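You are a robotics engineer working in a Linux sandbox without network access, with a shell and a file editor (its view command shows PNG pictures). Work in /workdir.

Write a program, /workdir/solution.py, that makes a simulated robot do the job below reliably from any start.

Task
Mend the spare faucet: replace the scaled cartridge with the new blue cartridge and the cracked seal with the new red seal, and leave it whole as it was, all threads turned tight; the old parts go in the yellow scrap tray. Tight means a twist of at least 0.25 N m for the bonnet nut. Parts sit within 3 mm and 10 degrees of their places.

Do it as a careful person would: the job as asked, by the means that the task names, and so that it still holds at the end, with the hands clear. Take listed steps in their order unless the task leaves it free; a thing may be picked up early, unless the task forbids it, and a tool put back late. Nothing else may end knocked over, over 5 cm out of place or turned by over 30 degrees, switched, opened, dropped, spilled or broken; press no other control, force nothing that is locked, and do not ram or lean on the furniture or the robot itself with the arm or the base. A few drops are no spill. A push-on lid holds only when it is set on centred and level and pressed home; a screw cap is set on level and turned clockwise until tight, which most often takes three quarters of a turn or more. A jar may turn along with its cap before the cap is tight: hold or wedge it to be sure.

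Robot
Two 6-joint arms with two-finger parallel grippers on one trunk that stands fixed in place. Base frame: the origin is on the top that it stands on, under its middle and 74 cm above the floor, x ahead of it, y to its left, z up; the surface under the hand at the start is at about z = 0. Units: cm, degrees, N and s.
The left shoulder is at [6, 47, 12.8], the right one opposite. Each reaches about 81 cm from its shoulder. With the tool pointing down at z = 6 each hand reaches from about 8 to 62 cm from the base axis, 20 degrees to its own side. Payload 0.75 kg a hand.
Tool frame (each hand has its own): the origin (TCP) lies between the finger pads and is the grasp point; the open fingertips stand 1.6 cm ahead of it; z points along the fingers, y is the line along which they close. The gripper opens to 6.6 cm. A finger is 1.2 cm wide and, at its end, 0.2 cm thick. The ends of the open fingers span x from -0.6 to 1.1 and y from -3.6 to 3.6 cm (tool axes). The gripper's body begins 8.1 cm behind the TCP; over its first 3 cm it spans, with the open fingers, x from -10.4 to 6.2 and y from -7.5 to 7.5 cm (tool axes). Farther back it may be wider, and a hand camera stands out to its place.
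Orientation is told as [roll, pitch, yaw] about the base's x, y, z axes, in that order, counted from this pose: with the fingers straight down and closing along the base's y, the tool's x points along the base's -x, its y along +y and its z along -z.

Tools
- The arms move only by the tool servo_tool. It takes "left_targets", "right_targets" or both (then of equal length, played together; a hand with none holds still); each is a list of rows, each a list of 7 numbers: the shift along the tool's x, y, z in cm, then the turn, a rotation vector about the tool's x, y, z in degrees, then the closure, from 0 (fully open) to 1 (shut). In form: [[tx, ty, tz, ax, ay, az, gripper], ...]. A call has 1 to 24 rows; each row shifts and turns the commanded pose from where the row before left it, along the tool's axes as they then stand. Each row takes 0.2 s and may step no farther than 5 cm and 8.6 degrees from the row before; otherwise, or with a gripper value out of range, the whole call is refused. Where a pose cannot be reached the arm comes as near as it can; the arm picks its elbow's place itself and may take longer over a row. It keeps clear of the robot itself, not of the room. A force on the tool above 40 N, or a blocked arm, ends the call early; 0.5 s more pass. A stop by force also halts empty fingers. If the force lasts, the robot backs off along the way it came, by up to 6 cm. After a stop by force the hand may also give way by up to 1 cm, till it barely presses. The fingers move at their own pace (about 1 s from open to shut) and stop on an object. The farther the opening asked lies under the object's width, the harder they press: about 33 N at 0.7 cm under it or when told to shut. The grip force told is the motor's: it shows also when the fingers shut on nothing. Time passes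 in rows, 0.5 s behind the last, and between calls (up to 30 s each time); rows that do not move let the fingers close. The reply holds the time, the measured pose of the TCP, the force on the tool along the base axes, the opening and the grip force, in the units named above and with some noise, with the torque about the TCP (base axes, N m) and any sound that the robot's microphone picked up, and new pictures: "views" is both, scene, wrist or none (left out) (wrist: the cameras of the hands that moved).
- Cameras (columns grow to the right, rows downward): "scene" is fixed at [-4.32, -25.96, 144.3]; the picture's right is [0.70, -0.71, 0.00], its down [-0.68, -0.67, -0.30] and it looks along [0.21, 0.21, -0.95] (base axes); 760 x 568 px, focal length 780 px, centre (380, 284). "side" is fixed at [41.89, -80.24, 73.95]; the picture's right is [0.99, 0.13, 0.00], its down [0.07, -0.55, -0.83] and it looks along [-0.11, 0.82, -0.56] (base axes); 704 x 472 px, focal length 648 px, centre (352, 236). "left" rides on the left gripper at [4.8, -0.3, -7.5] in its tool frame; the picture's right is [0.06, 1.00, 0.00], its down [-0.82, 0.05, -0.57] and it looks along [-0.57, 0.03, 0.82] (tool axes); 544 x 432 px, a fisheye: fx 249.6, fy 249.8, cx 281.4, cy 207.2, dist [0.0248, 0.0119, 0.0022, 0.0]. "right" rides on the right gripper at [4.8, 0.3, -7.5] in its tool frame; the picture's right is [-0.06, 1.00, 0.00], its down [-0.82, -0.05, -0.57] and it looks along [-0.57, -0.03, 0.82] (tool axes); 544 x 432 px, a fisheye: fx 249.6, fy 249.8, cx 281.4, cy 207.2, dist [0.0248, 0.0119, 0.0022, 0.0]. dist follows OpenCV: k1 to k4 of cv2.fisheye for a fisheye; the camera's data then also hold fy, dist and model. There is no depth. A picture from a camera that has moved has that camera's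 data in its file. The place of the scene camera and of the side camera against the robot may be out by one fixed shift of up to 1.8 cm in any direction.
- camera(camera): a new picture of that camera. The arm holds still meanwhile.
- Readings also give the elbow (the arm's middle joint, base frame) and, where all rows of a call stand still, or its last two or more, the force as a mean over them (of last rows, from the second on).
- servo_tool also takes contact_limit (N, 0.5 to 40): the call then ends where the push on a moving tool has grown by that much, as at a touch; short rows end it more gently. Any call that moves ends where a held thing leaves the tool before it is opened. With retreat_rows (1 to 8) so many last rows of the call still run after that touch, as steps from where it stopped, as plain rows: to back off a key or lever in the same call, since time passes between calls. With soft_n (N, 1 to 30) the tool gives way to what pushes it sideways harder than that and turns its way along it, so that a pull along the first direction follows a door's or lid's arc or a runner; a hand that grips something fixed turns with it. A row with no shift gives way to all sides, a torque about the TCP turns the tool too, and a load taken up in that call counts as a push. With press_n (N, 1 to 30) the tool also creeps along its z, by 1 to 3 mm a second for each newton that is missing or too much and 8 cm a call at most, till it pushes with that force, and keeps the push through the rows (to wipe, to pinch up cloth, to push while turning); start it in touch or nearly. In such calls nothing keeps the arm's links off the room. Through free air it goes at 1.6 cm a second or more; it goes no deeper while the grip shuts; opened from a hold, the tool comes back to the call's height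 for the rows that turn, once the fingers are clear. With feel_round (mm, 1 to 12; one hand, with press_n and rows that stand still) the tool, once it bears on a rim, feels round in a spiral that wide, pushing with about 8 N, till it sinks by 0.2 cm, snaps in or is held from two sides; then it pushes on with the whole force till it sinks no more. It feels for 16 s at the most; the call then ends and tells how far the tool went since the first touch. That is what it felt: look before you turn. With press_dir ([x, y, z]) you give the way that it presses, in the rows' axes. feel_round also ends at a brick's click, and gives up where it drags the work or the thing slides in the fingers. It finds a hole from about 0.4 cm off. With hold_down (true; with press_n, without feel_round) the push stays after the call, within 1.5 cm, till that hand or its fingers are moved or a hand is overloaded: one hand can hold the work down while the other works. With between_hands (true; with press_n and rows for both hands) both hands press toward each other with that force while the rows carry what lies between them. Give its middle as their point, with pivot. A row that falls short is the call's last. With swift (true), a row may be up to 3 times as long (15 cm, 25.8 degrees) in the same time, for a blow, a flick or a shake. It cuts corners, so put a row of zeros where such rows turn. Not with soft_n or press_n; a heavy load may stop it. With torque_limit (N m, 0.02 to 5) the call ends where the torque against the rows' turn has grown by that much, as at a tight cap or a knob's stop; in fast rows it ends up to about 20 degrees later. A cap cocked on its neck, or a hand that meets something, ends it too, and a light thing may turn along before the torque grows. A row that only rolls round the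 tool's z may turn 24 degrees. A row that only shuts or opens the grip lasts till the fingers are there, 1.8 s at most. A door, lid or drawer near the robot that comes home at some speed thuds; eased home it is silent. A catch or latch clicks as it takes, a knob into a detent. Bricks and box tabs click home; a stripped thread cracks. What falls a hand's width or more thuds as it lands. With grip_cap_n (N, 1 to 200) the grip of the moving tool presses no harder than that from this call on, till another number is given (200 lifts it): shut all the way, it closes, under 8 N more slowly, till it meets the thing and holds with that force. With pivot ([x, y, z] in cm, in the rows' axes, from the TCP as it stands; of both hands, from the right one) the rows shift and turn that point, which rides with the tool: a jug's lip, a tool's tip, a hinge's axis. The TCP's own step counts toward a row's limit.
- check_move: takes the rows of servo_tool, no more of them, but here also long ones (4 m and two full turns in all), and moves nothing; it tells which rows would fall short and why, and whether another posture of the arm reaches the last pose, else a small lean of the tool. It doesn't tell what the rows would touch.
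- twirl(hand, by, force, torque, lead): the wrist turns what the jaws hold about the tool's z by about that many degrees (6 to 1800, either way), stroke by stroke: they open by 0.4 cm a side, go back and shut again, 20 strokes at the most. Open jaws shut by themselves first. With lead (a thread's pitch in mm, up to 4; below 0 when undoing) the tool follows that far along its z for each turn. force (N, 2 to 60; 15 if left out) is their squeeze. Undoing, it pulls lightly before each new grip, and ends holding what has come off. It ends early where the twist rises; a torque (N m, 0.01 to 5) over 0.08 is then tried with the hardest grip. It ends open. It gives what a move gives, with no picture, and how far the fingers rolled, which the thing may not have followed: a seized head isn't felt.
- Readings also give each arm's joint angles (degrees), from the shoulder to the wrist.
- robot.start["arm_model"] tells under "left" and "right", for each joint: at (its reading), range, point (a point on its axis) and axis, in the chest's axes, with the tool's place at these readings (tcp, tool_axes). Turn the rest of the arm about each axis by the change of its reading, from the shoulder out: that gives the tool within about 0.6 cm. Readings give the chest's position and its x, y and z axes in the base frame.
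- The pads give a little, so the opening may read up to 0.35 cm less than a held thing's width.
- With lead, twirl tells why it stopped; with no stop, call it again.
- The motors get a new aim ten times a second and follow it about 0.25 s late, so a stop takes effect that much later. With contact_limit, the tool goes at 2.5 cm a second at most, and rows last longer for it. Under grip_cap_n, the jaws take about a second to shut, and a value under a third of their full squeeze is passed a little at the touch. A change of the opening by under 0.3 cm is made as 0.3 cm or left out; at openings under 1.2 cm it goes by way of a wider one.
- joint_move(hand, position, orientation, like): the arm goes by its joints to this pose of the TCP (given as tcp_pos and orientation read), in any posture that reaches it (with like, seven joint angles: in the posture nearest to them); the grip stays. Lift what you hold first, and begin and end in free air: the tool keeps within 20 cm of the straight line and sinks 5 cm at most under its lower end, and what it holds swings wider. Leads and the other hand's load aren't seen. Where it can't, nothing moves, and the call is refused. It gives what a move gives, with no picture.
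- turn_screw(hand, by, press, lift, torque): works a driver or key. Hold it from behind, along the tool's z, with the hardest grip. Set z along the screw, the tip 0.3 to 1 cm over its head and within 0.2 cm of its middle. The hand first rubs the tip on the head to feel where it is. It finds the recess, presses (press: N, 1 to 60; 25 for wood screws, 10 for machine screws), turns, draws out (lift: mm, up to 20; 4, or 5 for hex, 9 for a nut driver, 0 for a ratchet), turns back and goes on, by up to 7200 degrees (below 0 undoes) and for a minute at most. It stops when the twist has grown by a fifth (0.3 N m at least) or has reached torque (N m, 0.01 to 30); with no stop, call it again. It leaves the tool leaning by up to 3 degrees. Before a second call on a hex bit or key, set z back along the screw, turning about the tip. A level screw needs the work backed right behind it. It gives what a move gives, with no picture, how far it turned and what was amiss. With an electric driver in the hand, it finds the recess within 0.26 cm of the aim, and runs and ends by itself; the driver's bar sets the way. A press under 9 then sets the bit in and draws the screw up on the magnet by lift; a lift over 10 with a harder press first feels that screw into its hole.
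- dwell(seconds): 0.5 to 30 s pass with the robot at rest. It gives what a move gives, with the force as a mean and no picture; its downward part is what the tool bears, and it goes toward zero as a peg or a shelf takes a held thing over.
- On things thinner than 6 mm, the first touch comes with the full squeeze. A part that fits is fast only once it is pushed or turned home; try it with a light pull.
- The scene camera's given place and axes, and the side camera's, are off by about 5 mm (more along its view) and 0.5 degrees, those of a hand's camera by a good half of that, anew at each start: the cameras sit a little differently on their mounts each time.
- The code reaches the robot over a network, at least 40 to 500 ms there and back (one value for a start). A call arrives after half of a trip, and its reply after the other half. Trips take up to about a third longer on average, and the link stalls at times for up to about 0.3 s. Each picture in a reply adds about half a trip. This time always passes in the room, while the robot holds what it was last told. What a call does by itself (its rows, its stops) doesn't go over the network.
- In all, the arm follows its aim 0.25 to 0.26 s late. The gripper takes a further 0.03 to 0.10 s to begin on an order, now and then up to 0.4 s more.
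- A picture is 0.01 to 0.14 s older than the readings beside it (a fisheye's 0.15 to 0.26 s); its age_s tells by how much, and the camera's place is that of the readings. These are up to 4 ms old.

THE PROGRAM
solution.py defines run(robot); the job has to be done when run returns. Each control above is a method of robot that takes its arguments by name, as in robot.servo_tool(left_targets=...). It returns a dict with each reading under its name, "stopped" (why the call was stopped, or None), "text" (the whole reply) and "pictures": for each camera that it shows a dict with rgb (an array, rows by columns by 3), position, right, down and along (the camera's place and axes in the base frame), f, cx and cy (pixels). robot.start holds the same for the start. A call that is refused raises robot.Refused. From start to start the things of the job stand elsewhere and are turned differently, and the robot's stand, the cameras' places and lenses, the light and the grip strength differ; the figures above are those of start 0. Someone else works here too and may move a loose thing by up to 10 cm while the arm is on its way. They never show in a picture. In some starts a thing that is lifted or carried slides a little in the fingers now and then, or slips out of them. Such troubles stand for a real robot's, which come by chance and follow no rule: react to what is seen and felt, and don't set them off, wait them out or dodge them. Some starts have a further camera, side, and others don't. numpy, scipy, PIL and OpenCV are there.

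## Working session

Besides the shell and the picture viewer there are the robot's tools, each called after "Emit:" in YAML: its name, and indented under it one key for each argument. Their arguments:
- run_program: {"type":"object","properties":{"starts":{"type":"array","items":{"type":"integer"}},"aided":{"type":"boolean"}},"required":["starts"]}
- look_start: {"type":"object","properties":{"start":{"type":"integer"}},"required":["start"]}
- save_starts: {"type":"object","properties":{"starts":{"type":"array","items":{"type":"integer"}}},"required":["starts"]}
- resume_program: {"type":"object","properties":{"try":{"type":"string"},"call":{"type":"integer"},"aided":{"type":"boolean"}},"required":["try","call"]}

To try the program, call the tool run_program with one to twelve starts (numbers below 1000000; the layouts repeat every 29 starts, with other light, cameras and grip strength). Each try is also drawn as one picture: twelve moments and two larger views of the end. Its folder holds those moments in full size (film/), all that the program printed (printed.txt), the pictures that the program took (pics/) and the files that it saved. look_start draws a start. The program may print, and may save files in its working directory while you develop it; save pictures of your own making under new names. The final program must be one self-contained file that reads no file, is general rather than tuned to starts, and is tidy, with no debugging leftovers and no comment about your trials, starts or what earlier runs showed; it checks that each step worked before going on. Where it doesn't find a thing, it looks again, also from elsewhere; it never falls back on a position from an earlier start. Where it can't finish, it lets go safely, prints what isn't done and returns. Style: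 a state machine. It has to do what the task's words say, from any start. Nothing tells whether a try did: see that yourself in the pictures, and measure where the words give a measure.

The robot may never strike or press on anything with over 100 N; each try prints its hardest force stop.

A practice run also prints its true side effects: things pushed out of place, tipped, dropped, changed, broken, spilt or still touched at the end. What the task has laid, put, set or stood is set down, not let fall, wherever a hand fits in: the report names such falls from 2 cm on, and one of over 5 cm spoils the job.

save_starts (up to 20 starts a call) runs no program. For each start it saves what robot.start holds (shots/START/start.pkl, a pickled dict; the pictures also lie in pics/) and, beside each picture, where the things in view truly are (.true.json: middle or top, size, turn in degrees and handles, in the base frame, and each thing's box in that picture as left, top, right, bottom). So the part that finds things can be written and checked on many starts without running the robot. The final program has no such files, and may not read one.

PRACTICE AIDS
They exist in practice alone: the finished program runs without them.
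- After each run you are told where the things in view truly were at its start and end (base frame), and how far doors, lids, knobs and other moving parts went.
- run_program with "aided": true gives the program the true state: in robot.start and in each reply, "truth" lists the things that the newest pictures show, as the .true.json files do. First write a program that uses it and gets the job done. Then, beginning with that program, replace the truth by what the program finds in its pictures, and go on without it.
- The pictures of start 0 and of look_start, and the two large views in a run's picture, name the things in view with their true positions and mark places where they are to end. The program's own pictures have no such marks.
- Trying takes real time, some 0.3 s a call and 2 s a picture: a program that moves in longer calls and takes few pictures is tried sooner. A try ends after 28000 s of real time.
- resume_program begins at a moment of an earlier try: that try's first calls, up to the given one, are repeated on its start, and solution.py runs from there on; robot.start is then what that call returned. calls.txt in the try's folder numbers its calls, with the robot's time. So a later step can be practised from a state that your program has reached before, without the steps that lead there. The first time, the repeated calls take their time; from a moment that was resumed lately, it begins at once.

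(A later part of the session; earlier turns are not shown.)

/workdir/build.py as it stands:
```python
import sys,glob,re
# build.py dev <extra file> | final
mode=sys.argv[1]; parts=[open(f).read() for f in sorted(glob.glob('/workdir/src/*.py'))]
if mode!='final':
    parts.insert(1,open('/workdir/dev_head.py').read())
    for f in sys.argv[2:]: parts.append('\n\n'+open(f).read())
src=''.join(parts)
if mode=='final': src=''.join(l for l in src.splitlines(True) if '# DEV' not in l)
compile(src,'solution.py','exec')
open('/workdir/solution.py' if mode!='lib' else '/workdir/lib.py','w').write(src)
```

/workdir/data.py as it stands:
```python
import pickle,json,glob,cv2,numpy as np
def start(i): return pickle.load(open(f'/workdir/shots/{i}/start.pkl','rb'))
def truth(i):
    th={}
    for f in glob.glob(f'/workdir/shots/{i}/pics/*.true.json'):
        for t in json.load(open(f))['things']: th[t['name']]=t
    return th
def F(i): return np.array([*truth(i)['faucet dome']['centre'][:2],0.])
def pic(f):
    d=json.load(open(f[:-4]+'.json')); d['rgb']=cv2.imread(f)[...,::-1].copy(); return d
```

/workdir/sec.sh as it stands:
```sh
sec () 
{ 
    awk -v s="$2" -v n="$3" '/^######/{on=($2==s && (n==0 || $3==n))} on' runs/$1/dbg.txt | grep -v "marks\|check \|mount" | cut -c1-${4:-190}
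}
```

```bash
cd /workdir && cat src/b_solids.py && cat lg.py && cat t46.py && cat dev_slip.py
```

```text
# ---------------------------------------------------------------- solids and their edges

class Solid:
    """A rigid shape. Each row of `edges` is a point, its tangent, the normals of the two faces that meet
    there and 1 for a crease; `bulk` holds tests that tell which points lie inside."""

    def __init__(self, edges=np.zeros((0, 13)), bulk=()):
        self.edges, self.bulk = edges, list(bulk)

    def __add__(self, other):
        return Solid(np.vstack([self.edges, other.edges]), self.bulk + other.bulk)

    def moved(self, pose):
        edges = self.edges.copy()
        edges[:, :12] = (edges[:, :12].reshape(-1, 3) @ pose.R.T).reshape(-1, 12)
        edges[:, :3] += pose.p
        return Solid(edges, [lambda X, test=test: test(pose.local(X)) for test in self.bulk])

    def hides(self, points, eye):
        ray = (eye - points)[:, None]
        X = points[:, None] + np.hstack([unit(ray) * (0.12 * 1.33 ** np.arange(12))[:, None], ray * np.linspace(0.2, 0.8, 10)[:, None]])
        return np.any([np.zeros(len(X), bool)] + [test(X).any(1) for test in self.bulk], 0)

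    def outline(self, eye):
        """The rows of `edges` that show from `eye`."""
        ray = eye - self.edges[:, :3]
        one, other = (ray * self.edges[:, 6:9]).sum(1) > 0, (ray * self.edges[:, 9:12]).sum(1) > 0
        rows = self.edges[(one != other) | (one & (self.edges[:, 12] > 0))]
        return rows[~self.hides(rows[:, :3], eye)]


def turned(*profile, spacing=0.2, bore=0.0):
    """A solid about z, open below to the radius `bore`. The profile runs up the outside and in over the top:
    (radius, height, crease)."""
    r, z, crease = np.array(profile, float).T
    faces = np.vstack([[0, -1], unit(np.c_[np.diff(z), -np.diff(r)])])
    angle = np.arange(48) * np.pi / 24

    def ring(radial, axial, by=0.0):
        return np.c_[radial * np.cos(angle + by), radial * np.sin(angle + by), np.full(48, axial)]

    rows = [np.c_[ring(bore, z[0]), ring(1, 0, np.pi / 2), ring(0, -1), ring(0, -1), np.ones(48)]] if bore else []
    for k in range(len(r) - 1):
        rim = np.c_[ring(r[k], z[k]), ring(1, 0, np.pi / 2), ring(*faces[k]), ring(*faces[k + 1]), np.full(48, crease[k])]
        rows.append(rim[::1 if r[k] > 1.15 else 2])
        count = round((z[k + 1] - z[k]) / spacing) if r[k + 1] > 0 else 0
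        for t in (np.arange(count) + 0.5) / max(count, 1):
            rows.append(np.c_[ring(r[k] + t * (r[k + 1] - r[k]), z[k] + t * (z[k + 1] - z[k])),
                              ring(-faces[k + 1, 1], faces[k + 1, 0]), ring(*faces[k + 1], -np.pi / 48),
                              ring(*faces[k + 1], np.pi / 48), np.zeros(48)])
    top = z.argmax() + 1
    return Solid(np.vstack(rows), [lambda X: level_length(X) < np.interp(X[..., 2], z[:top], r[:top], 0, 0) - 0.04])


def block(x0, x1, y0, y1, z0, z1, spacing=0.2):
    middle, half = vec(x0 + x1, y0 + y1, z0 + z1) / 2, vec(x1 - x0, y1 - y0, z1 - z0) / 2
    axes, rows = np.eye(3), []
    for k in range(3):
        count = max(round(2 * half[k] / spacing), 1)
        for t in (2 * np.arange(count) + 1) / count - 1:
            rows += [[*middle + half * (t * axes[k] + a + b), *axes[k], *a, *b, 1]
                     for a in (axes[k - 1], -axes[k - 1]) for b in (axes[k - 2], -axes[k - 2])]
    return Solid(np.array(rows), [lambda X: (np.abs(X - middle) < half - 0.04).all(-1)])


def narrowed(solid, share, taper=0.0):
    """The solid with this share of its width along y, and by `taper` more for each cm along x."""
    def scale(X):
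        return 1 + (share - 1 + taper * X[..., :1]) * [0, 1, 0]

    edges = np.c_[solid.edges[:, :3] * scale(solid.edges), solid.edges[:, 3:]]
    return Solid(edges, [lambda X, test=test: test(X / np.maximum(scale(X), 0.1)) for test in solid.bulk])


def doubt_of(shift, turn, arm=np.zeros(3)):
    """The square root of a pose's covariance: it may be off by these cm and degrees, and it turns
    about a point from which `arm` leads to its origin."""
    root = np.diag(np.r_[shift, np.radians(turn)])
    root[:3, 3:] = np.cross(root[3:, 3:], arm).T
    return root


def seen_edges(view, solid, pose, cover):
    """The solid's edge points that show in the view, one to a cell and counted from its origin, and their tangents."""
    rows = solid.outline(pose.local(view.pose.p))
    rows = rows[np.sort(np.unique(view.project(pose.place(rows[:, :3])) // view.cell @ [1, 1j], return_index=True)[1])]
    points = pose.place(rows[:, :3])
    clear = (sample(view.clear, view.project(points)) > 0.5) & ~cover.hides(points, view.pose.p)
    return points[clear] - pose.p, rows[clear, 3:6] @ pose.R.T


DRAWS = np.vstack([np.zeros(6), np.random.RandomState(0).randn(3000, 6)])


def doubled(along):
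    """The grain of edges that run along these directions in a picture."""
    along = unit(along)
    return np.stack([along[..., 1] ** 2 - along[..., 0] ** 2, -2 * along[..., 0] * along[..., 1]], -1)


def sweep_solid(view, solid, stances, spots, count):
    """Roughly tries each stance at each spot; returns so many of the best poses."""
    grain, scores = cv2.GaussianBlur(view.grain, (0, 0), 130 / np.linalg.norm(view.pose.p - spots.mean(0))), []
    for stance in stances:
        rows = solid.outline(stance.local(view.pose.p - spots.mean(0)))
        rows = rows[np.linspace(0, len(rows) - 1, 50).astype(int)]
        points = spots[:, None] + stance.place(rows[:, :3])
        uv = view.project(points)
        scores.append((sample(grain, uv) * doubled(view.project(points + 0.01 * rows[:, 3:6] @ stance.R.T) - uv)).sum((1, 2)))
    return [stances[k // len(spots)].plus(spots[k % len(spots)]) for k in np.argsort(-np.ravel(scores))[:count]]


def scan_solid(view, solid, pose, doubt, cover=Solid(), count=2000):
    """Tries poses within the doubt; returns the one whose edges best run along the picture's, and how well."""
    points, tangents = seen_edges(view, solid, pose, cover)
    if len(points) < 20:
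        return pose, 0.0
    pick = np.linspace(0, len(points) - 1, min(len(points), 140)).astype(int)
    uv, slope = view.slope(pose.p + points[pick])
    across = doubled(np.einsum("nij,nj->ni", slope, tangents[pick]))
    slope = np.concatenate([slope, np.cross(points[pick, None], slope)], -1).reshape(-1, 6) @ doubt
    draws = 1.2 * DRAWS[:count]
    for narrow in (0.3, 0.1, 0.0):
        moved = uv + (draws @ slope.T).reshape(len(draws), -1, 2)
        score = np.einsum("knc,nc->k", sample(view.grain, moved), across) / (len(pick) + 10)
        best = np.argsort(0.004 * (draws ** 2).sum(1) - score)[:count // 100]
        draws = (draws[best, None] + narrow * DRAWS[:30]).reshape(-1, 6)
    return pose.changed(doubt @ draws[0]), float(score[best[0]])


def fit_solid(view, solid, pose, doubt, cover=Solid(), start=None):
    """The pose near the given one at which the solid's edges fit best, and the share of them that is seen there."""
    given, prior = pose, np.linalg.inv(doubt @ doubt.T)
    pose = start or scan_solid(view, solid, pose, doubt, cover)[0]
    for reach in (3.5, 2.5, 1.8, 1.5):
        points, tangents = seen_edges(view, solid, pose, cover)
        if len(points) < 20:
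            return given, 0.0
        uv, normal, gain = view.edge_frame(points + pose.p, tangents, np.cross(tangents, view.pose.p - pose.p))
        steps = np.arange(-reach - 1.5, reach + 1.6, 0.5)
        colour = profiles(view.crisp, uv, normal, steps)
        rise = np.linalg.norm(colour[:, 2:] - colour[:, :-2], axis=-1)
        left, here, right = rise[:, :-2], rise[:, 1:-1], rise[:, 2:]
        peaks = (here >= left) * (here > right) * here / (here + 3 * view.noise)
        best = np.arange(len(uv)), (peaks * np.exp(-0.5 * (steps[2:-2] / reach) ** 2)).argmax(1)
        found = steps[2:-2][best[1]] + 0.25 * np.clip((right - left)[best] / ((2 * here - left - right)[best] + 1e-6), -1, 1)
        trust = np.clip(2.5 * peaks[best] - 0.6, 0, 1)
        J, change, step = np.c_[gain, np.cross(points, gain)], pose.change_from(given), np.zeros(6)
        for _ in range(4):
            miss = found - J @ step
            weight = 0.3 * trust / (1 + (miss / (0.6 * reach)) ** 2) ** 2
            step = np.linalg.solve(J.T @ (J * weight[:, None]) + prior, J.T @ (weight * found) - prior @ change)
        pose = pose.changed(step)
    return pose, float((trust * (np.abs(miss) < 0.8)).sum() / (len(miss) + 10))


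# Each shape stands on its origin. The cartridge's lug points along x, the spout and the lever's handle against it.
NUT = turned((2.27, 0, 1), (2.27, 2.7, 1), (1.14, 2.7, 1), (1.14, 0, 0), bore=1.93)
DOME = turned((2.64, 0, 1), (2.64, 3.42, 0), (1.81, 4.21, 0), (1.24, 4.21, 1), (1.24, 0, 0), bore=2.4)
SEAL = turned((1.51, 0, 1), (1.51, 0.4, 1), (1.03, 0.4, 1), (1.03, 0, 0))
LEVER = (turned((1.48, 0, 1), (1.48, 2.1, 0), (1.21, 2.4, 1), (0, 2.4, 0)) + block(-0.45, 0.45, -0.45, 0.45, 0, 0.02)
         + narrowed(block(-7.8, -0.9, -1.07, 1.07, 1.54, 2.17), 1, 0.043))
CARTRIDGE = (turned((1.51, 0, 1), (1.51, 3.79, 1), (0, 3.79, 0)) + turned((0.96, 3.79, 1), (0.96, 4.93, 1), (0, 4.93, 0))
             + block(-0.45, 0.45, -0.45, 0.45, 4.93, 7.5, spacing=0.11))
LUG = block(1.4, 1.81, -0.28, 0.28, 2.05, 3.04, spacing=0.1)
BODY = (turned((3.39, 3.7, 1), (3.39, 4.0, 1), (0, 4.0, 0)) + turned((2.64, 4.0, 1), (2.64, 9.89, 1), (0, 9.89, 0))
        + turned((1.86, 9.89, 1), (1.86, 11.27, 1), (1.56, 11.27, 1), (1.56, 0, 0))
        + turned((1.15, 2.0, 0), (1.15, 9.02, 1), (0, 9.02, 0)).moved(Pose(vec(0, 0, 6.56), rot_y(-79.2))))
TRAY = block(-4.9, 4.9, -6.37, 6.37, 0, 2.5)
"""loader for the new log format"""
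import pickle, numpy as np, sys
np.set_printoptions(precision=2, suppress=True, linewidth=220)
def load(run):
    return pickle.load(open(f"/workdir/runs/{run}/log.pkl","rb"))
def section(log, name, nth=1):
    out, on, k = [], False, 0
    for e in log:
        if e[0]=="note" and e[1].startswith("state "):
            on = False
            if e[1]=="state "+name:
                k += 1; on = (k==nth or nth==0)
        if on: out.append(e)
    return out
def looks(log):
    state=""
    for e in log:
        if e[0]=="note" and e[1].startswith("state "): state=e[1][6:]
        if e[0]=="look": yield state, e[1], e[2], e[3]
def sheet(items, cols=3, scale=1.0, name="pics/m.png"):
    import cv2
    ims=[]
    for tag,rgb in items:
        im=cv2.resize(np.ascontiguousarray(np.asarray(rgb,np.uint8)[...,::-1]),None,fx=scale,fy=scale,interpolation=cv2.INTER_AREA if scale<1 else cv2.INTER_CUBIC)
        cv2.putText(im,tag,(3,14),0,0.45,(255,0,255),1); ims.append(im)
    while len(ims)%cols: ims.append(np.zeros_like(ims[0]))
    cv2.imwrite("/workdir/"+name,np.vstack([np.hstack(ims[k:k+cols]) for k in range(0,len(ims),cols)]))
def bench_at(info):
    import lib
    b=lib.Bench(); b.faucet=lib.Pose(*info["faucet"])
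    for p in b.parts:
        w,pose=info["parts"][p.name]; p.where,p.pose=w,(lib.Pose(*pose) if pose else None)
    return b
def view_at(pic,info):
    import lib
    v=lib.View(pic); v.mask_hand(lib.Pose(*info["mount"]),info["w"]); v.pose=lib.Pose(*info["camera"]); v.marks=info["marks"]; return v
from lg import *
import lib
from lib import *
st,log=load('019_start304'); ls=[(p,i) for s,sd,p,i in looks(log) if 550<i['t']<570]
b=bench_at(ls[0][1]); part=b.lever; part.where=None; S=Search(b,part); tr=ls[0][1]['truth']['spare faucet lever']; print(tr)
lib.TRUE.update(ls[0][1]['truth']); c=np.array([-3.85,9.7,0])
for p,i in ls:
    f=S.add(view_at(p,i),c,4); c=f.pose.place(part.middle)
    print([('%.2f'%f.share,f.pose.p.round(1).tolist(),int(f.pose.yaw),int(f.pose.tilt)) for f in sorted(S.finds,key=WEIGHT)[::-1][:6]])
R=rot_z(-72)@rot_y(-35); mid=(part.solid.edges[:,:3].max(0)+part.solid.edges[:,:3].min(0))/2
T=Pose(tr['c']-R@mid,R); print(T.p, part.pose and 0)
for k in (1,2,3):
    f=S.weigh(S.views[:k],T,True); print(k,f.share,f.weight,f.pose.p,f.pose.tilt)
print([S.plausible(v,T) for _,v in S.views], [t(T.place(part.points)).mean() for t in S.cover.bulk])
# practice only: lets one part fall on purpose, to exercise the recovery
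PLAN = {324: ("lever", "lever_off", "first", 0.9), 326: ("dome", "dome_on", "after", 0.5), 330: ("bonnet nut", "nut_on", "long", 1.0), 334: ("new cartridge", "fit_cartridge", "after", 1.0),
        337: ("new seal", "fit_seal", "long", 1.0), 338: ("cracked seal", "scrap_seal", "long", 0.05), 340: ("scaled cartridge", "scrap_cartridge", "long", 0.2), 341: ("lever", "lever_on", "long", 0.9),
        342: ("bonnet nut", "nut_off", "long", 0.25), 344: ("dome", "dome_off", "long", 0.3), 345: ("new cartridge", "fit_cartridge", "long", 0.85)}
NOW = {"state": None, "done": False, "long": False}
_send = Arm.send
def send(self, rows, **options):
    plan = PLAN.get(START)
    if self.reply["t"] > 1150: raise RuntimeError("time cap")
    if plan and not NOW["done"] and self.held and self.held.name == plan[0] and NOW["state"] == plan[1] and not set(options) - {"views"}:
        length = np.linalg.norm(np.array(rows)[:, :3], axis=1).sum(); long = len(rows) >= 8 and length > 13
        if {"long": long, "first": length > 2, "after": level_length(self.pose().p) < 6 and length > 2.5 and not long}[plan[2]]:
            NOW["done"] = True
            k = max(1, int(len(rows) * plan[3])); wide = max(0.0, 1 - (self.width + 1.4) / FULL_OPEN)
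            if k > 16: _send(self, rows[:10]); rows, k = rows[10:], k - 10
            rows = [list(r) for r in rows[:k]] + [[0] * 6 + [wide], [0] * 6 + [wide], [0] * 6 + [self.closure], [0] * 6 + [self.closure]]
            try:
                return _send(self, rows)
            finally:
                dbg("FELL", plan, self.pose().p, self.width)
        NOW["long"] |= long
    return _send(self, rows, **options)
Arm.send = send
_entered = entered
def entered(job, state):
    NOW["state"] = state; _entered(job, state)
```

```bash
cd /workdir && python3 build.py lib && . ./sec.sh; grep -n "FELL\|TROUBLE\|SEARCH" runs/020_start341/dbg.txt | cut -c1-220 | head -40; cat v1.py; sed -n 1,60p fake.py
```

```text
182:TROUBLE scrap_seal the cracked seal slipped from the hand
188:  SEARCH cracked seal 4 1 0.72 [ 8.85 20.48  1.52] 1/0 0 T [ 8.8 20.5  1.3] 14/0
252:  SEARCH new cartridge 4 1 0.70 [ -6.91 -11.27   2.89] 62/0 0 T [ -7.03 -11.17   0.9 ] -120/0
376:  SEARCH new seal 4 1 0.74 [ -3.99 -24.04   1.94] -3/0 0 T [ -4.  -24.    1.7] -180/0
613:FELL ('lever', 'lever_on', 'long', 0.9) [-1.65  3.72 19.22] 0.0
614:TROUBLE lever_on the lever slipped from the hand
623:  SEARCH lever 4 1 0.38 [-5.07  2.96  5.18] -147/175 1 T [-8.46  0.97  3.7 ] -151/178
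627:  SEARCH lever 4 2 0.46 [-4.92  2.59  4.49] -150/179 0 T [-8.46  0.97  3.7 ] -151/178
631:  SEARCH lever 4 3 0.49 [-4.94  2.54  4.49] -150/178 0 T [-8.46  0.97  3.7 ] -151/178
632:TROUBLE lever_on the left hand cannot get at the lever
640:  SEARCH lever 4 1 0.27 [-5.71  1.65  4.56] 34/178 0 T [-8.46  0.97  3.7 ] -151/178
644:  SEARCH lever 4 2 0.21 [-5.81  1.67  4.58] 35/178 0 T [-8.46  0.97  3.7 ] -151/178
648:  SEARCH lever 18 1 0.54 [-5.08  3.08  4.53] -155/179 0 T [-8.46  0.97  3.7 ] -151/178
651:  SEARCH lever 4 1 0.34 [-5.21  2.77  4.81] -147/176 1 T [-8.46  0.97  3.7 ] -151/178
654:  SEARCH lever 4 2 0.34 [-4.95  3.23  4.56] -152/178 0 T [-8.46  0.97  3.7 ] -151/178
658:  SEARCH lever 4 3 0.43 [-4.95  2.97  4.49] -152/178 0 T [-8.46  0.97  3.7 ] -151/178
659:TROUBLE lever_on the right hand cannot get at the lever
668:  SEARCH lever 4 1 0.51 [-4.94  2.58  4.52] -150/178 0 T [-8.46  0.97  3.7 ] -151/178
672:  SEARCH lever 4 2 0.51 [-4.92  2.62  4.5 ] -150/178 0 T [-8.46  0.97  3.7 ] -151/178
673:TROUBLE lever_on the left hand cannot get at the lever
681:  SEARCH lever 4 1 0.27 [-6.6   0.16  6.1 ] -125/162 1 T [-8.46  0.97  3.7 ] -151/178
685:  SEARCH lever 4 2 0.38 [-5.09  2.38  5.19] -149/176 1 T [-8.46  0.97  3.7 ] -151/178
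689:  SEARCH lever 4 3 0.41 [-4.96  3.04  4.48] -153/178 0 T [-8.46  0.97  3.7 ] -151/178
690:TROUBLE lever_on the right hand cannot get at the lever
699:  SEARCH lever 4 1 0.46 [-4.97  2.46  4.55] -150/178 0 T [-8.46  0.97  3.7 ] -151/178
703:  SEARCH lever 4 2 0.47 [-4.98  2.56  4.67] -152/172 1 T [-8.46  0.97  3.7 ] -151/178
707:  SEARCH lever 4 3 0.50 [-4.97  2.52  4.51] -150/178 0 T [-8.46  0.97  3.7 ] -151/178
708:TROUBLE lever_on the left hand cannot get at the lever
716:  SEARCH lever 4 1 0.35 [-4.81  3.16  4.55] -152/178 0 T [-8.46  0.97  3.7 ] -151/178
719:  SEARCH lever 4 2 0.34 [-4.94  3.2   4.56] -152/178 0 T [-8.46  0.97  3.7 ] -151/178
723:  SEARCH lever 4 3 0.41 [-4.94  3.05  4.51] -153/178 0 T [-8.46  0.97  3.7 ] -151/178
724:TROUBLE lever_on the right hand cannot get at the lever
733:  SEARCH lever 4 1 0.45 [-4.97  2.41  4.54] -150/178 0 T [-8.46  0.97  3.7 ] -151/178
737:  SEARCH lever 4 2 0.44 [-4.97  2.48  4.53] -151/179 0 T [-8.46  0.97  3.7 ] -151/178
741:  SEARCH lever 4 3 0.47 [-4.94  2.45  4.49] -151/179 0 T [-8.46  0.97  3.7 ] -151/178
742:TROUBLE lever_on the left hand cannot get at the lever
750:  SEARCH lever 4 1 0.27 [-5.54  1.58  4.55] 32/178 0 T [-8.46  0.97  3.7 ] -151/178
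754:  SEARCH lever 4 2 0.23 [-5.55  1.57  4.57] 33/178 0 T [-8.46  0.97  3.7 ] -151/178
758:  SEARCH lever 18 1 0.45 [-5.01  2.77  5.08] -160/168 1 T [-8.46  0.97  3.7 ] -151/178
761:  SEARCH lever 4 1 0.15 [-5.18 -1.15  5.6 ] -76/95 1 T [-8.46  0.97  3.7 ] -151/178
from lg import *
import sys
run=sys.argv[1]; a,b=float(sys.argv[2]),float(sys.argv[3]); n=int(sys.argv[4]) if len(sys.argv)>4 else 9
st,log=load(run)
items=[("t%.0f %s"%(i["t"],s),p["rgb"]) for state,s,p,i in looks(log) if a<=i["t"]<=b][:n]
sheet(items,3,0.9)
"""Kinematic stand-in with perfect sight, for dry runs: catches crashes, unreachable poses, lack of room, bad rows."""
import numpy as np, os, sys, json, importlib.util, io, time, traceback
from scipy.spatial.transform import Rotation as Rot
import data
class Refused(Exception): pass
class Fake:
    Refused=Refused
    def __init__(s,i,L,seed=None):
        s.L=L; s.start=data.start(i); T=data.truth(i); s.F=data.F(i); s.notes=[]
        s.kin={h:L.Kinematics(s.start,h) for h in ('left','right')}; s.q={h:s.kin[h].home.copy() for h in s.kin}
        s.c={h:s.kin[h].forward(s.q[h])[0] for h in s.kin}; s.w={h:6.6 for h in s.kin}; s.t=0; s.n=0; s.pics=0
        s.b=b=L.Bench(); b.tray.where,b.tray.pose='loose',L.upright(8,20.5,.87); b.seal.where,b.seal.pose='loose',L.upright(-4,-24,1.7)
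        c=[t for n,t in T.items() if 'blue cart' in n][0]; p=np.array(c['centre'])-s.F; s.rng=np.random.RandomState((seed or 0)+7*i); s.seed=seed
        b.cartridge.where='loose'
        yaw=c['yaw']+90 if seed is None else s.rng.uniform(0,360)
        b.cartridge.pose=L.upright(p[0],p[1],c['foot_top_z'][0],yaw) if c['tilt']<5 else L.Pose(p+[3.75,0,0],L.rot_z(180)@L.rot_y(90)@L.rot_z(70))
        s.held={h:None for h in s.kin}; s.turns=0.; s.heard=''; s.takes=0; s.drop=((seed//10)%100,seed%10) if (seed or 0)>=1000 else None
    def tool(s,h): return s.kin[h].forward(s.q[h])[0].plus(-s.F)
    def world(s,part):
        if part.where=='hand': return s.tool([h for h in s.held if s.held[h] is part][0])@part.pose
        return s.b.pose_of(part)
    def twin(s,part): return [p for p in s.b.parts if p.name==part.name][0]
    def rep(s,views=None,stopped=None):
        r=dict(s.start); r['t']=round(s.t,1); r['text']=s.heard; s.heard=''; r['stopped']=stopped; s.n+=1
        for h in s.kin:
            p,R=s.kin[h].forward(s.q[h])[0]; r[h+'_tcp_pos']=list(p); r[h+'_orientation']=list(Rot.from_matrix(R@np.diag([-1,1,-1])).as_euler('xyz',degrees=True))
            r[h+'_joint angles']=list(np.degrees(np.insert(s.q[h],2,0))); r[h+'_width']=s.w[h]; r[h+'_grip_force']=10.*bool(s.held[h])
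        s.pics+=bool(views); return r
    def say(s,*a):
        a=' '.join(str(x) for x in a)
        if not s.notes or s.notes[-1][:22]!=a[:22]: s.notes.append(a); s.L.dbg('!!!',a)
    def lands(s,part):
        L=s.L
        if part is s.b.lever and part.where=='loose' and part.pose.R[2,0]<-.4:
            up=part.pose.R[2]; rest=part.RESTS[(part.RESTS@(up*[0,1,1])).argmax()]; ax=np.cross(part.pose.R@rest,L.UP); a=np.arccos(up@rest)
            s.say('topples',up.round(2)); part.pose=L.Pose(part.pose.p,L.rot(L.unit(ax)*a)@part.pose.R)
        if part.where=='loose' and min(abs(part.pose.tilt-t) for t in (0,11,90,180))>4: s.say('TILTED',part.name,part.pose.tilt)
        if part.where=='loose': part.pose=part.pose.plus((s.floor(part,part.pose)-part.pose.place(part.solid.edges[:,:3])[:,2].min())*s.L.UP)
    def floor(s,part,pose):
        if np.hypot(*pose.p[:2])<1.5: return 10.9 if part is s.b.nut else part.seat
        return s.b.ground(pose.place(part.middle),part)
    def servo_tool(s,left_targets=None,right_targets=None,views=None,**k):
        L,b=s.L,s.b; h,rows=('left',left_targets) if left_targets else ('right',right_targets); stopped=None
        assert 1<=len(rows)<=24; json.dumps([rows,k])
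        if k.get('press_n',0)>20: s.heard='heard: snap'
        for r in rows:
            assert np.linalg.norm(r[:3])<=5 and np.linalg.norm(r[3:6])<=(24 if r[3]==r[4]==0 else 8.6) and 0<=r[6]<=1,r
            s.c[h]=goal=s.c[h]@L.Pose(np.array(r[:3]),L.rot(np.radians(r[3:6]))); part=s.held[h]; s.t+=.2
            if part and 6.6*(1-r[6])>s.w[h]+.1:
                pose=s.world(part); s.held[h]=None; on=np.hypot(*pose.p[:2])<1; low=pose.place(part.points)[:,2].min()-s.floor(part,pose)
                if low>.4: s.say('dropped',part.name,low)
                if on and part.symmetry and abs(L.wrap(pose.yaw))>8: s.say('WRONG YAW',part.name,pose.yaw)
                part.where,part.pose=('faucet',L.upright(z=pose.p[2])) if on else ('loose',pose); s.lands(part); part=None
            if part is b.nut and np.hypot(*s.world(part).p[:2])<1 and s.world(part).p[2]<11 and abs(r[5])>.5 and r[3]==0:
                s.turns=min(s.turns-r[5]/360,4.4)
                if s.turns<0 and 'torque_limit' in k: s.turns=0; stopped='torque'; s.c[h]=s.kin[h].forward(s.q[h])[0]; break
                part.pose=(s.tool(h).inverse()@s.world(part).at_height(10.3+s.turns*.6/4.4))
            elif part:
                pose=goal.plus(-s.F)@part.pose; low=pose.place(part.points)[:,2].min()-s.floor(part,pose)
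                if part is b.nut and s.turns<4.39: goal=goal.at_height(s.tool(h).p[2])
```

```bash
cd /workdir && cat t44.py; sed -n 60,200p fake.py; cat dev_head.py
```

```text
"""how often has a fallen part no grasp"""
import fake, numpy as np, sys, io, pickle, os, time
from scipy.spatial import cKDTree
def scene(layout):
    L,f=fake.load(layout,None); L.DBG[:]=[io.StringIO()]; job=L.Job(f); job.visits['survey']=1; job.survey(); b=job.bench; hand=job.use()
    return L,f,job,b,hand
def cases(layout,n):
    L,f,job,b,hand=scene(layout); rng=np.random.RandomState(layout); b.tray.where,b.tray.pose='loose',f.b.tray.pose
    P={1:dict(lever=(-4,12,-75),dome=(10.5,10.2,0),nut=(-.5,21,0)),-1:dict(lever=(9,-16,34),dome=(-4,-14,0),nut=(3,-25,0))}[hand.sign]
    b.cartridge.where,b.cartridge.pose='loose',f.b.cartridge.pose; b.seal.where,b.seal.pose='loose',f.b.seal.pose
    order=[b.lever,b.dome,b.nut,b.old_seal,b.old_cartridge,b.cartridge,b.seal]
    for k,part in enumerate(order):
        h=hand if k<3 else job.hands['left' if k<5 else 'right']
        part.where=None; things=b.obstacles(); things=things[things[:,2]<8]; tree=cKDTree(things[:,:2]); bulk=b.loose_bulk()+b.faucet_bulk()
        for j in range(n):
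            st=part.stances()[0]; st=st[rng.randint(len(st))]
            def ok(pose):
                pts=pose.place(part.points); g=[b.ground(p) for p in pts[::3]]
                if np.ptp(g)>1 or np.ptp(b.in_tray(pts)*1.)>0 or pts[:,0].max()>17: return False
                near=things[:,2]>max(g)+.2
                return np.linalg.norm(pts[:,None,:2]-things[near][:,:2],axis=-1).min()>.25 and not any(t(pts).any() for t in bulk.bulk)
            while True:
                q=np.array([rng.normal(2,7),h.sign*rng.normal(12,10),0]); pose=L.upright(q[0],q[1],b.ground(q),rng.uniform(0,360))@st
                if ok(pose): break
            if j%2:
                d=L.rot_z(rng.uniform(0,360))[:,0]*.2
                for _ in range(30):
                    if not ok(pose.plus(d)): break
                    pose=pose.plus(d)
                pose=pose.plus((b.ground(pose.place(part.middle))-b.ground(q))*L.UP)
            part.where,part.pose='loose',pose
            yield L,job,h,part
        part.where='loose'
        if k<3: x,y,yaw=P[part.name.split()[-1]]; part.pose=L.upright(x,y,.87,yaw)@part.stances()[0][0]
        elif k<5: part.pose=L.upright(*[(9,19),(7,24)][k-3],1.3)
        else: part.where,part.pose='faucet',L.upright(z=part.seat)
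def one(layout):
    out=[]
    for L,job,h,part in cases(layout,int(sys.argv[1])):
        res=None
        for hand in (h,job.hands[L.OPPOSITE[h.side]]):
            hand.may_pass=lambda poses:True
            g=hand.choose_grasp(part,part.any_grasps())
            if g is None and hand is h and part.fallen(): g=hand.choose_grasp(part,part.righting_grasps())
            if g is None and hasattr(hand,'choose_shove') and hand.choose_shove(part): res='shove'; break
            if g is not None: res='own' if hand is h else 'other'; break
        c=part.pose.place(part.middle); out.append((part.name,res,layout,c.round(1).tolist(),round(part.pose.yaw),round(part.pose.tilt)))
    return out
if __name__=='__main__':
    from multiprocessing import Pool
    from collections import Counter
    res=sum(Pool(2).map(one,[0,1,2,3]),[])
    for name in dict.fromkeys(r[0] for r in res): print(name,dict(Counter(r[1] for r in res if r[0]==name)))
    for r in res:
        if r[1] is None: print(r)
                if part is b.nut and s.turns<4.39: goal=goal.at_height(s.tool(h).p[2])
                elif low<0: goal=goal.plus(-low*L.UP)
            s.q[h],m=s.kin[h].inverse(goal,s.q[h]); lim=s.kin[h].limits
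            if m>0.5 or s.q[h][0]>np.radians(76) or (s.q[h]<lim[:,0]).any() or (s.q[h]>lim[:,1]).any(): s.say('short',h,round(m,2),(goal.p-s.F).round(1),np.degrees(s.q[h]).round())
            if abs(np.degrees(s.q[h][4]))<7: s.say('singular',h,(goal.p-s.F).round(1),np.degrees(s.q[h]).round())
            t=s.tool(h)
            if not part:
                w0=s.w[h]; s.w[h]=6.6*(1-r[6])
                if r[6]>.99 or 'grip_cap_n' in k and k['grip_cap_n']<20:
                    best=[]
                    for p in b.parts[:-1]:
                        if p.where in('faucet','loose'):
                            x,y,z=t.local(b.pose_of(p).place(p.solid.edges[:,:3])).T; m=(z<1.62)&(z>-1.1)&(x>-.16-.2*(1.62-z))&(x<.876+.075*(1.62-z))&(abs(y)<max(w0/2+.05,.3))
                            if m.sum()>2: best.append((round(np.ptp(y[m]),2),-b.parts.index(p),p))
                    if best and r[6]<.99: s.w[h]=max(s.w[h],max(best)[0]-.06)
                    elif best: w,_,p=max(best); p.pose,p.where=t.inverse()@b.pose_of(p),'hand'; s.held[h]=p; s.w[h]=w-.06; s.takes+=1
            elif s.drop and s.takes==s.drop[0] and s.world(part).p[2]>5 and np.hypot(*s.world(part).p[:2])>9:
                st=part.stances()[0]; st=st[s.drop[1]%len(st)]; c=s.world(part).p; things=b.obstacles()
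                for _ in range(300):
                    q=c+s.rng.uniform(-9,9,3); pose=L.upright(q[0],q[1],b.ground(q),s.rng.uniform(0,360))@st
                    if np.linalg.norm(pose.place(part.points)[:,None,:2]-things[:,:2],axis=-1).min()>1 and not L.inside(L.SLAB,q,-2): break
                part.where,part.pose=('loose',pose); s.held[h]=None; s.w[h]=0; s.drop=None; s.say('SLIP',part.name,pose.p.round(),round(pose.tilt)); s.c[h]=s.kin[h].forward(s.q[h])[0]; stopped='left the tool'; break
            for p in b.at('loose')+b.at('faucet')+[None]:
                pts=b.pose_of(p).place(p.points) if p else np.vstack([L.BODY.edges[::29,:3],L.SLAB_RIM[0]])
                near=np.abs(t.local(pts)[:,1])<s.w[h]/2+.25; near&=t.local(pts)[:,2]>-5
                if (~near).any() and L.clearance(t,s.w[h],pts[~near])<.01 and not (p and p.where=='faucet' and np.hypot(*t.p[:2])<1.5): s.say('hand hits',p.name if p else 'body',t.p.round(1))
                if part and np.hypot(*s.world(part).p[:2])>.6 and np.linalg.norm(s.world(part).place(part.points)[:,None]-pts,axis=-1).min()<.3 and not (p is b.tray and b.in_tray(s.world(part).p,1.5)): s.say('load hits',p.name if p else 'body',t.p.round(1))
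            if (t.place(L.HAND_BODY)@[1,0,-.35]).max()>19.5: s.say('leaflet',t.p.round(1),(t.place(L.HAND_BODY)@[1,0,-.35]).max())
            if t.place(np.vstack([L.HAND_CORNERS,L.FINGERTIPS*[1,.5,1]]))[:,2].min()<-.1: s.say('floor',t.p.round(1))
        s.t+=0.6+.2*bool(views); return s.rep(views,stopped)
    def camera(s,camera): s.t+=0.3; return s.rep(True)
    def check_move(s,**k):
        s.t+=.2; rows=list(k.values())[0]; assert len(rows)<=24; return dict(text='fine')
def load(i,seed):
    sp=importlib.util.spec_from_file_location('sol',os.environ.get('SOL','/workdir/solution.py')); L=importlib.util.module_from_spec(sp); sp.loader.exec_module(L)
    L.Arm.FRICTION=np.zeros(6)+1e-4; L.Arm.felt_strain=lambda s:(s.kin.inverse(f.c[s.side],s.q)[0]-s.q)[[1,2]]; L.dump=lambda r:None; f=Fake(i,L,seed); L.START=1; B=L.Bench
    class V:
        def __init__(s,p=None): s.pose=L.upright(); s.marks=np.ones(3)*50
        def posed(s,p): return s
    L.View=V; L.find_board=lambda v:(L.upright(*f.F),.9); L.Arm.look=lambda s,p=None:V(); L.logged=lambda *a:None
    B.sight_faucet=lambda s,v,c=None:True
    def loose(s,v,part,slack=.5,enough=.33):
        t=f.twin(part); w=f.world(t)
        if np.linalg.norm(w.p-part.pose.p)>1.5 or abs(w.tilt-part.pose.tilt)>25: return False
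        part.pose=part.pose.plus(w.p-part.pose.p); return True
    B.sight_loose=loose
    def held(s,v,arm): arm.held.pose=L.Pose(f.twin(arm.held).pose.p,arm.held.pose.R)
    B.sight_held=lambda s,v,arm:held(s,v,arm) or True; B.sight_seal=lambda s,v,part:np.hypot(*f.world(f.twin(part)).p[:2])<1
    B.sight_lug=lambda s,v,pose:.5*round(np.cos(np.radians(pose.yaw-f.world(f.b.cartridge).yaw)))
    B.gauge=lambda s,v,part,*a,**k:(f.world(f.twin(part)).p[2],.6*(np.hypot(*f.world(f.twin(part)).p[:2])<1))
    B.tinted_spots=lambda s,v,part:[f.world(f.twin(part)).place(L.UP*2)]
    class Search:
        def __init__(s,b,part): s.part=part; s.views=[]
        def add(s,v,c,r):
            part=s.part; s.views.append(v); w=f.world(f.twin(part)); ok=L.level_length(w.place(part.middle)-c)<r+.5
            return L.Find(1,.7*ok,(w@L.upright(yaw=-90*(w.yaw%360//90)) if part.symmetry==90 and w.tilt<5 else w) if ok else L.upright(*c),False)
    L.Search=Search
    def tray(s,v): s.tray.where,s.tray.pose='loose',f.b.tray.pose; return True
    B.search_tray=tray
    return L,f
def one(a):
    i,seed=(int(a),None) if ':' not in a else [int(x) for x in a.split(':')]
    L,f=load(i,seed); out=io.StringIO(); L.DBG[:]=[out]; t0=time.process_time(); so=sys.stdout; sys.stdout=pr=io.StringIO()
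    L.run(f); sys.stdout=so; open('/tmp/fake_%s.txt'%a,'w').write(out.getvalue())
    park=[l.split('[')[1].split(']')[0].split()[:2]+[l.split('] ')[1].split()[0]] for l in out.getvalue().splitlines() if l.startswith('== down')]
    return '@@ %s t %.0f calls %d pics %d cpu %.0f | %s | %s | %s'%(a,f.t,f.n,f.pics,time.process_time()-t0,' '.join('%.0f,%.0f%s'%(float(x),float(y),h) for x,y,h in park),pr.getvalue().strip().replace('\n',' / ')[-330:].replace('The faucet is mended.','OK'),f.notes[:5] or '')
if __name__=='__main__':
    os.environ['OMP_NUM_THREADS']='1'
    from multiprocessing import Pool
    for r in Pool(min(os.cpu_count(),8)).imap(one,sys.argv[1:]): print(r,flush=True)
import pickle, time, traceback, sys, os, builtins  # DEV
LOG, DBG, NCALL, TRUE, FRAME = [], [], [0], {}, [np.zeros(3)]  # DEV
np.set_printoptions(precision=2, suppress=True, linewidth=220)  # DEV
START = int(os.getcwd().split("start")[-1].split("_")[0]) if "runs" in os.getcwd() else 0  # DEV
def dbg(*a):  # DEV
    if not DBG: DBG.append(open("dbg.txt", "w") if "runs" in os.getcwd() else sys.stdout)  # DEV
    builtins.print(*a, file=DBG[0], flush=True)  # DEV
def learn(r):  # DEV
    things = [t for t in r.get("truth") or [] if "centre" in t]  # DEV
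    if not TRUE and things: FRAME[0] = np.array([*[t for t in things if t["name"] == "faucet dome"][0]["centre"][:2], 0.0])  # DEV
    for t in TRUE.values(): t["new"] = False  # DEV
    for t in things: TRUE[t["name"]] = dict(t, c=np.array(t["centre"]) - FRAME[0], new=True)  # DEV
def truth_faucet():  # DEV
    b = TRUE.get("spare faucet body")  # DEV
    return "T %s %d" % ((b["c"] + rot_z(b["yaw"] + 90) @ [1.5, 0, 0])[:2], b["yaw"] + 90) if b else ""  # DEV
def truth_part(part):  # DEV
    key = {"new cartridge": "blue cart", "new seal": "red seal"}.get(part.name, part.name)  # DEV
    for n, t in TRUE.items():  # DEV
        if key in n:  # DEV
            p = t["c"] - rot_z(t["yaw"] + 90) @ [0.15 * ("cart" in n) - 3.15 * ("lever" in n), 0, 0]; p[2] = t["foot_top_z"][0]  # DEV
            return "T%s %s %d/%d" % ("" if t["new"] else "(old)", p, wrap(t["yaw"] + 90), t["tilt"])  # DEV
    return ""  # DEV
def logged(arm, rows, options):  # DEV
    r = arm.reply; NCALL[0] += 1  # DEV
    if r.get("pictures"): learn(r)  # DEV
    LOG.append(("call", arm.side, rows, options, {k: v for k, v in r.items() if k != "pictures"}, tuple(arm.pose())))  # DEV
    text = [l[:170] for l in r["text"].split("\n") if ("out of reach" in l or not l.startswith(("left_", "right_", "chest", "t:", "stops so far", "left joints", "right joints")))]  # DEV
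    if text: dbg("   TEXT #%d" % NCALL[0], text)  # DEV
def logged_picture(arm, r):  # DEV
    NCALL[0] += 1; learn(r); return r  # DEV
def logged_look(arm, view, picture):  # DEV
    b = arm.bench  # DEV
    LOG.append(("look", arm.side, picture, dict(n=NCALL[0], t=arm.reply["t"], w=arm.width, camera=tuple(view.pose), mount=tuple(arm.mount), faucet=tuple(b.faucet), marks=view.marks, truth=copy.deepcopy(TRUE), parts={p.name: (p.where, p.pose and tuple(p.pose)) for p in b.parts})))  # DEV
def note(tag, arm):  # DEV
    pose = arm.pose(); r = arm.reply; s = arm.side  # DEV
    dbg("==", tag, "t", r["t"], "#%d" % NCALL[0], s[0], pose.p, "h%d l%d" % (pose.yaw, 180 - pose.tilt), "w", arm.width, "F", r[s + "_wrist_force"], r[s + "_ft_torque"][2])  # DEV
    LOG.append(("note", tag))  # DEV
def dump(robot):  # DEV
    pickle.dump((robot.start, LOG), open("log.pkl", "wb"))  # DEV
```

```bash
cd /workdir && python3 v1.py 020_start341 545 600 6 && sed -n 595,640p runs/020_start341/dbg.txt | cut -c1-200
```

```text
  settled [-0.05 -0.03 -0.04]
   TEXT #333 ['heard: snap']
== tamped dome 28 t 555.9 #333 l [ 0.41 -0.52 15.64] h-62 l0 w 2.97 F [0.8, -2.1, 34.2] -0.04
== unloaded t 557.8 #334 l [ 0.31 -0.4  24.44] h-62 l8 w 2.9 F [-7.8, 14.8, -7.8] 0.06
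  marks left [132  48   0] change [-0.03  0.03 -0.  ] [0.06 0.1  0.17] of 182 surprise 0.1
  faucet 0.58 [0.03 0.04] 0.1 shift [ 0.03  0.01 -0.05] T [0.  0.1] 0
  gauge dome 0.66 [0.01 0.01 9.92] tilt 0.1 T [0.  0.1 9.9] 0/0
###### lever_on 1 t 559.2 #335
  check [-4.49 11.77  3.29] every row is in reach
  chose 0 of 1 room 1.5 twist 39
  marks left [39  2 34] change [ 0.07 -0.03  0.01] [-0.09 -0.18  0.07] of 84 surprise 0.2
  loose lever 0.82 [-4.5  11.54  1.12] -91/10 moved [-0.02  0.15 -0.04] T [-4.55 11.75 -0.4 ] -91/11
  loose lever 0.66 [-4.45 11.48  1.14] -91/10 moved [ 0.05 -0.06  0.02] T [-4.55 11.75 -0.4 ] -91/11
  settle [-0.09  0.   -0.05] [0.09 0.33 0.09]
  settled [-0.09  0.   -0.05]
== seized lever t 565.9 #340 l [-4.37 11.81  3.29] h-91 l30 w 2.85 F [-4.0, 6.3, 2.8] -0.07
  held lever 0.72 [-4.46 11.39  4.35] tilt 10.2 slid [ 0.01 -0.02  0.  ] T [-4.5  11.75  2.8 ] -90/11
   TEXT #343 ['heard: thud']
FELL ('lever', 'lever_on', 'long', 0.9) [-1.65  3.72 19.22] 0.0
TROUBLE lever_on the lever slipped from the hand
###### lever_on 2 t 574.4 #343
== find lever t 576.6 #344 l [-1.64  3.7  19.22] h-1 l20 w 4.21 F [-0.3, 0.1, -0.6] -0.07
  marks left [133  47   0] change [-0.04  0.03 -0.03] [0.1  0.08 0.02] of 181 surprise 0.0
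  faucet 0.60 [0.04 0.03] 0.1 shift [0.02 0.02 0.02] T [0.  0.1] 0
  gauge lever 0.18 [-0.1  -0.01 14.53] tilt 1.8 T [-8.46  0.97  3.7 ] -151/178
  check [-4.98  5.48 13.23] every row is in reach
  chose 0 of 45 room 3.4 twist 0
  marks left [62 30  9] change [-0.01  0.01  0.03] [ 0.07 -0.11 -0.01] of 153 surprise 0.1
  SEARCH lever 4 1 0.38 [-5.07  2.96  5.18] -147/175 1 T [-8.46  0.97  3.7 ] -151/178
  check [-6.    4.71 13.23] every row is in reach
  chose 3 of 45 room 3.2 twist 6
  marks left [62 33  0] change [-0.02  0.   -0.01] [ 0.03  0.01 -0.06] of 109 surprise 0.0
  SEARCH lever 4 2 0.46 [-4.92  2.59  4.49] -150/179 0 T [-8.46  0.97  3.7 ] -151/178
  check [-5.53  4.47 13.23] every row is in reach
  chose 4 of 45 room 2.4 twist 6
  marks left [77 37  0] change [ 0.   -0.02 -0.01] [-0.09 -0.03 -0.  ] of 122 surprise 0.0
  SEARCH lever 4 3 0.49 [-4.94  2.54  4.49] -150/178 0 T [-8.46  0.97  3.7 ] -151/178
TROUBLE lever_on the left hand cannot get at the lever
###### lever_on 3 t 594.2 #351
== find lever t 363.3 #352 r [ -5.54 -42.35  25.92] h0 l1 w 4.42 F [4.3, 0.9, 3.3] -0.02
  marks right [116  47   0] change [-0.01  0.    0.01] [ 0.02 -0.01  0.02] of 178 surprise 0.0
  faucet 0.53 [0.04 0.02] 0.1 shift [ 0.03 -0.04  0.06] T [0.  0.1] 0
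  gauge lever 0.18 [ 0.12 -0.06 14.56] tilt 1.6 T [-8.46  0.97  3.7 ] -151/178
  check [-7.52 -4.32 10.73] every row is in reach
  chose 10 of 45 room 1.9 twist 0
  SEARCH lever 4 1 0.27 [-5.71  1.65  4.56] 34/178 0 T [-8.46  0.97  3.7 ] -151/178
```

View /workdir/pics/m.png

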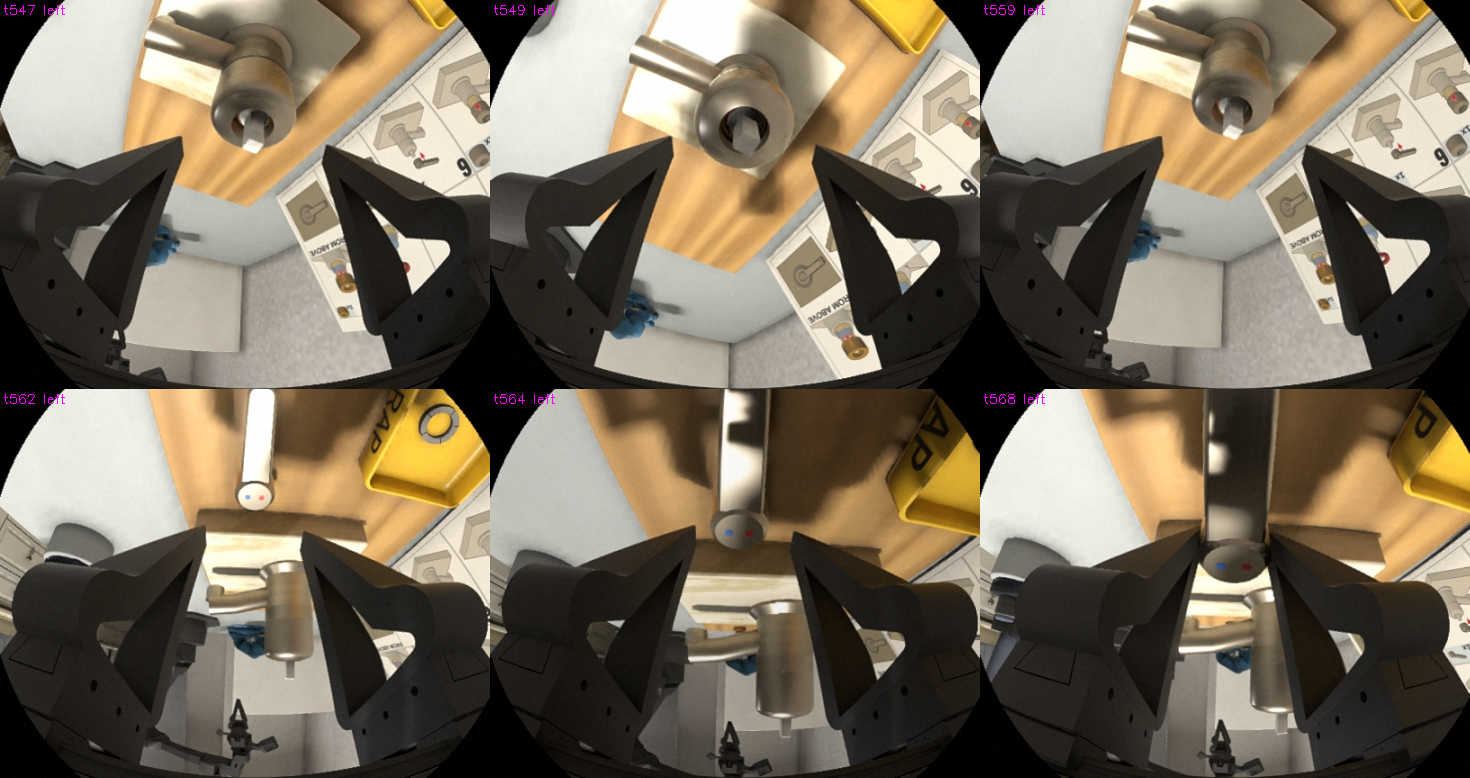

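```bash
cd /workdir && python3 v1.py 020_start341 578 640 6
```

```text
(no output)
```

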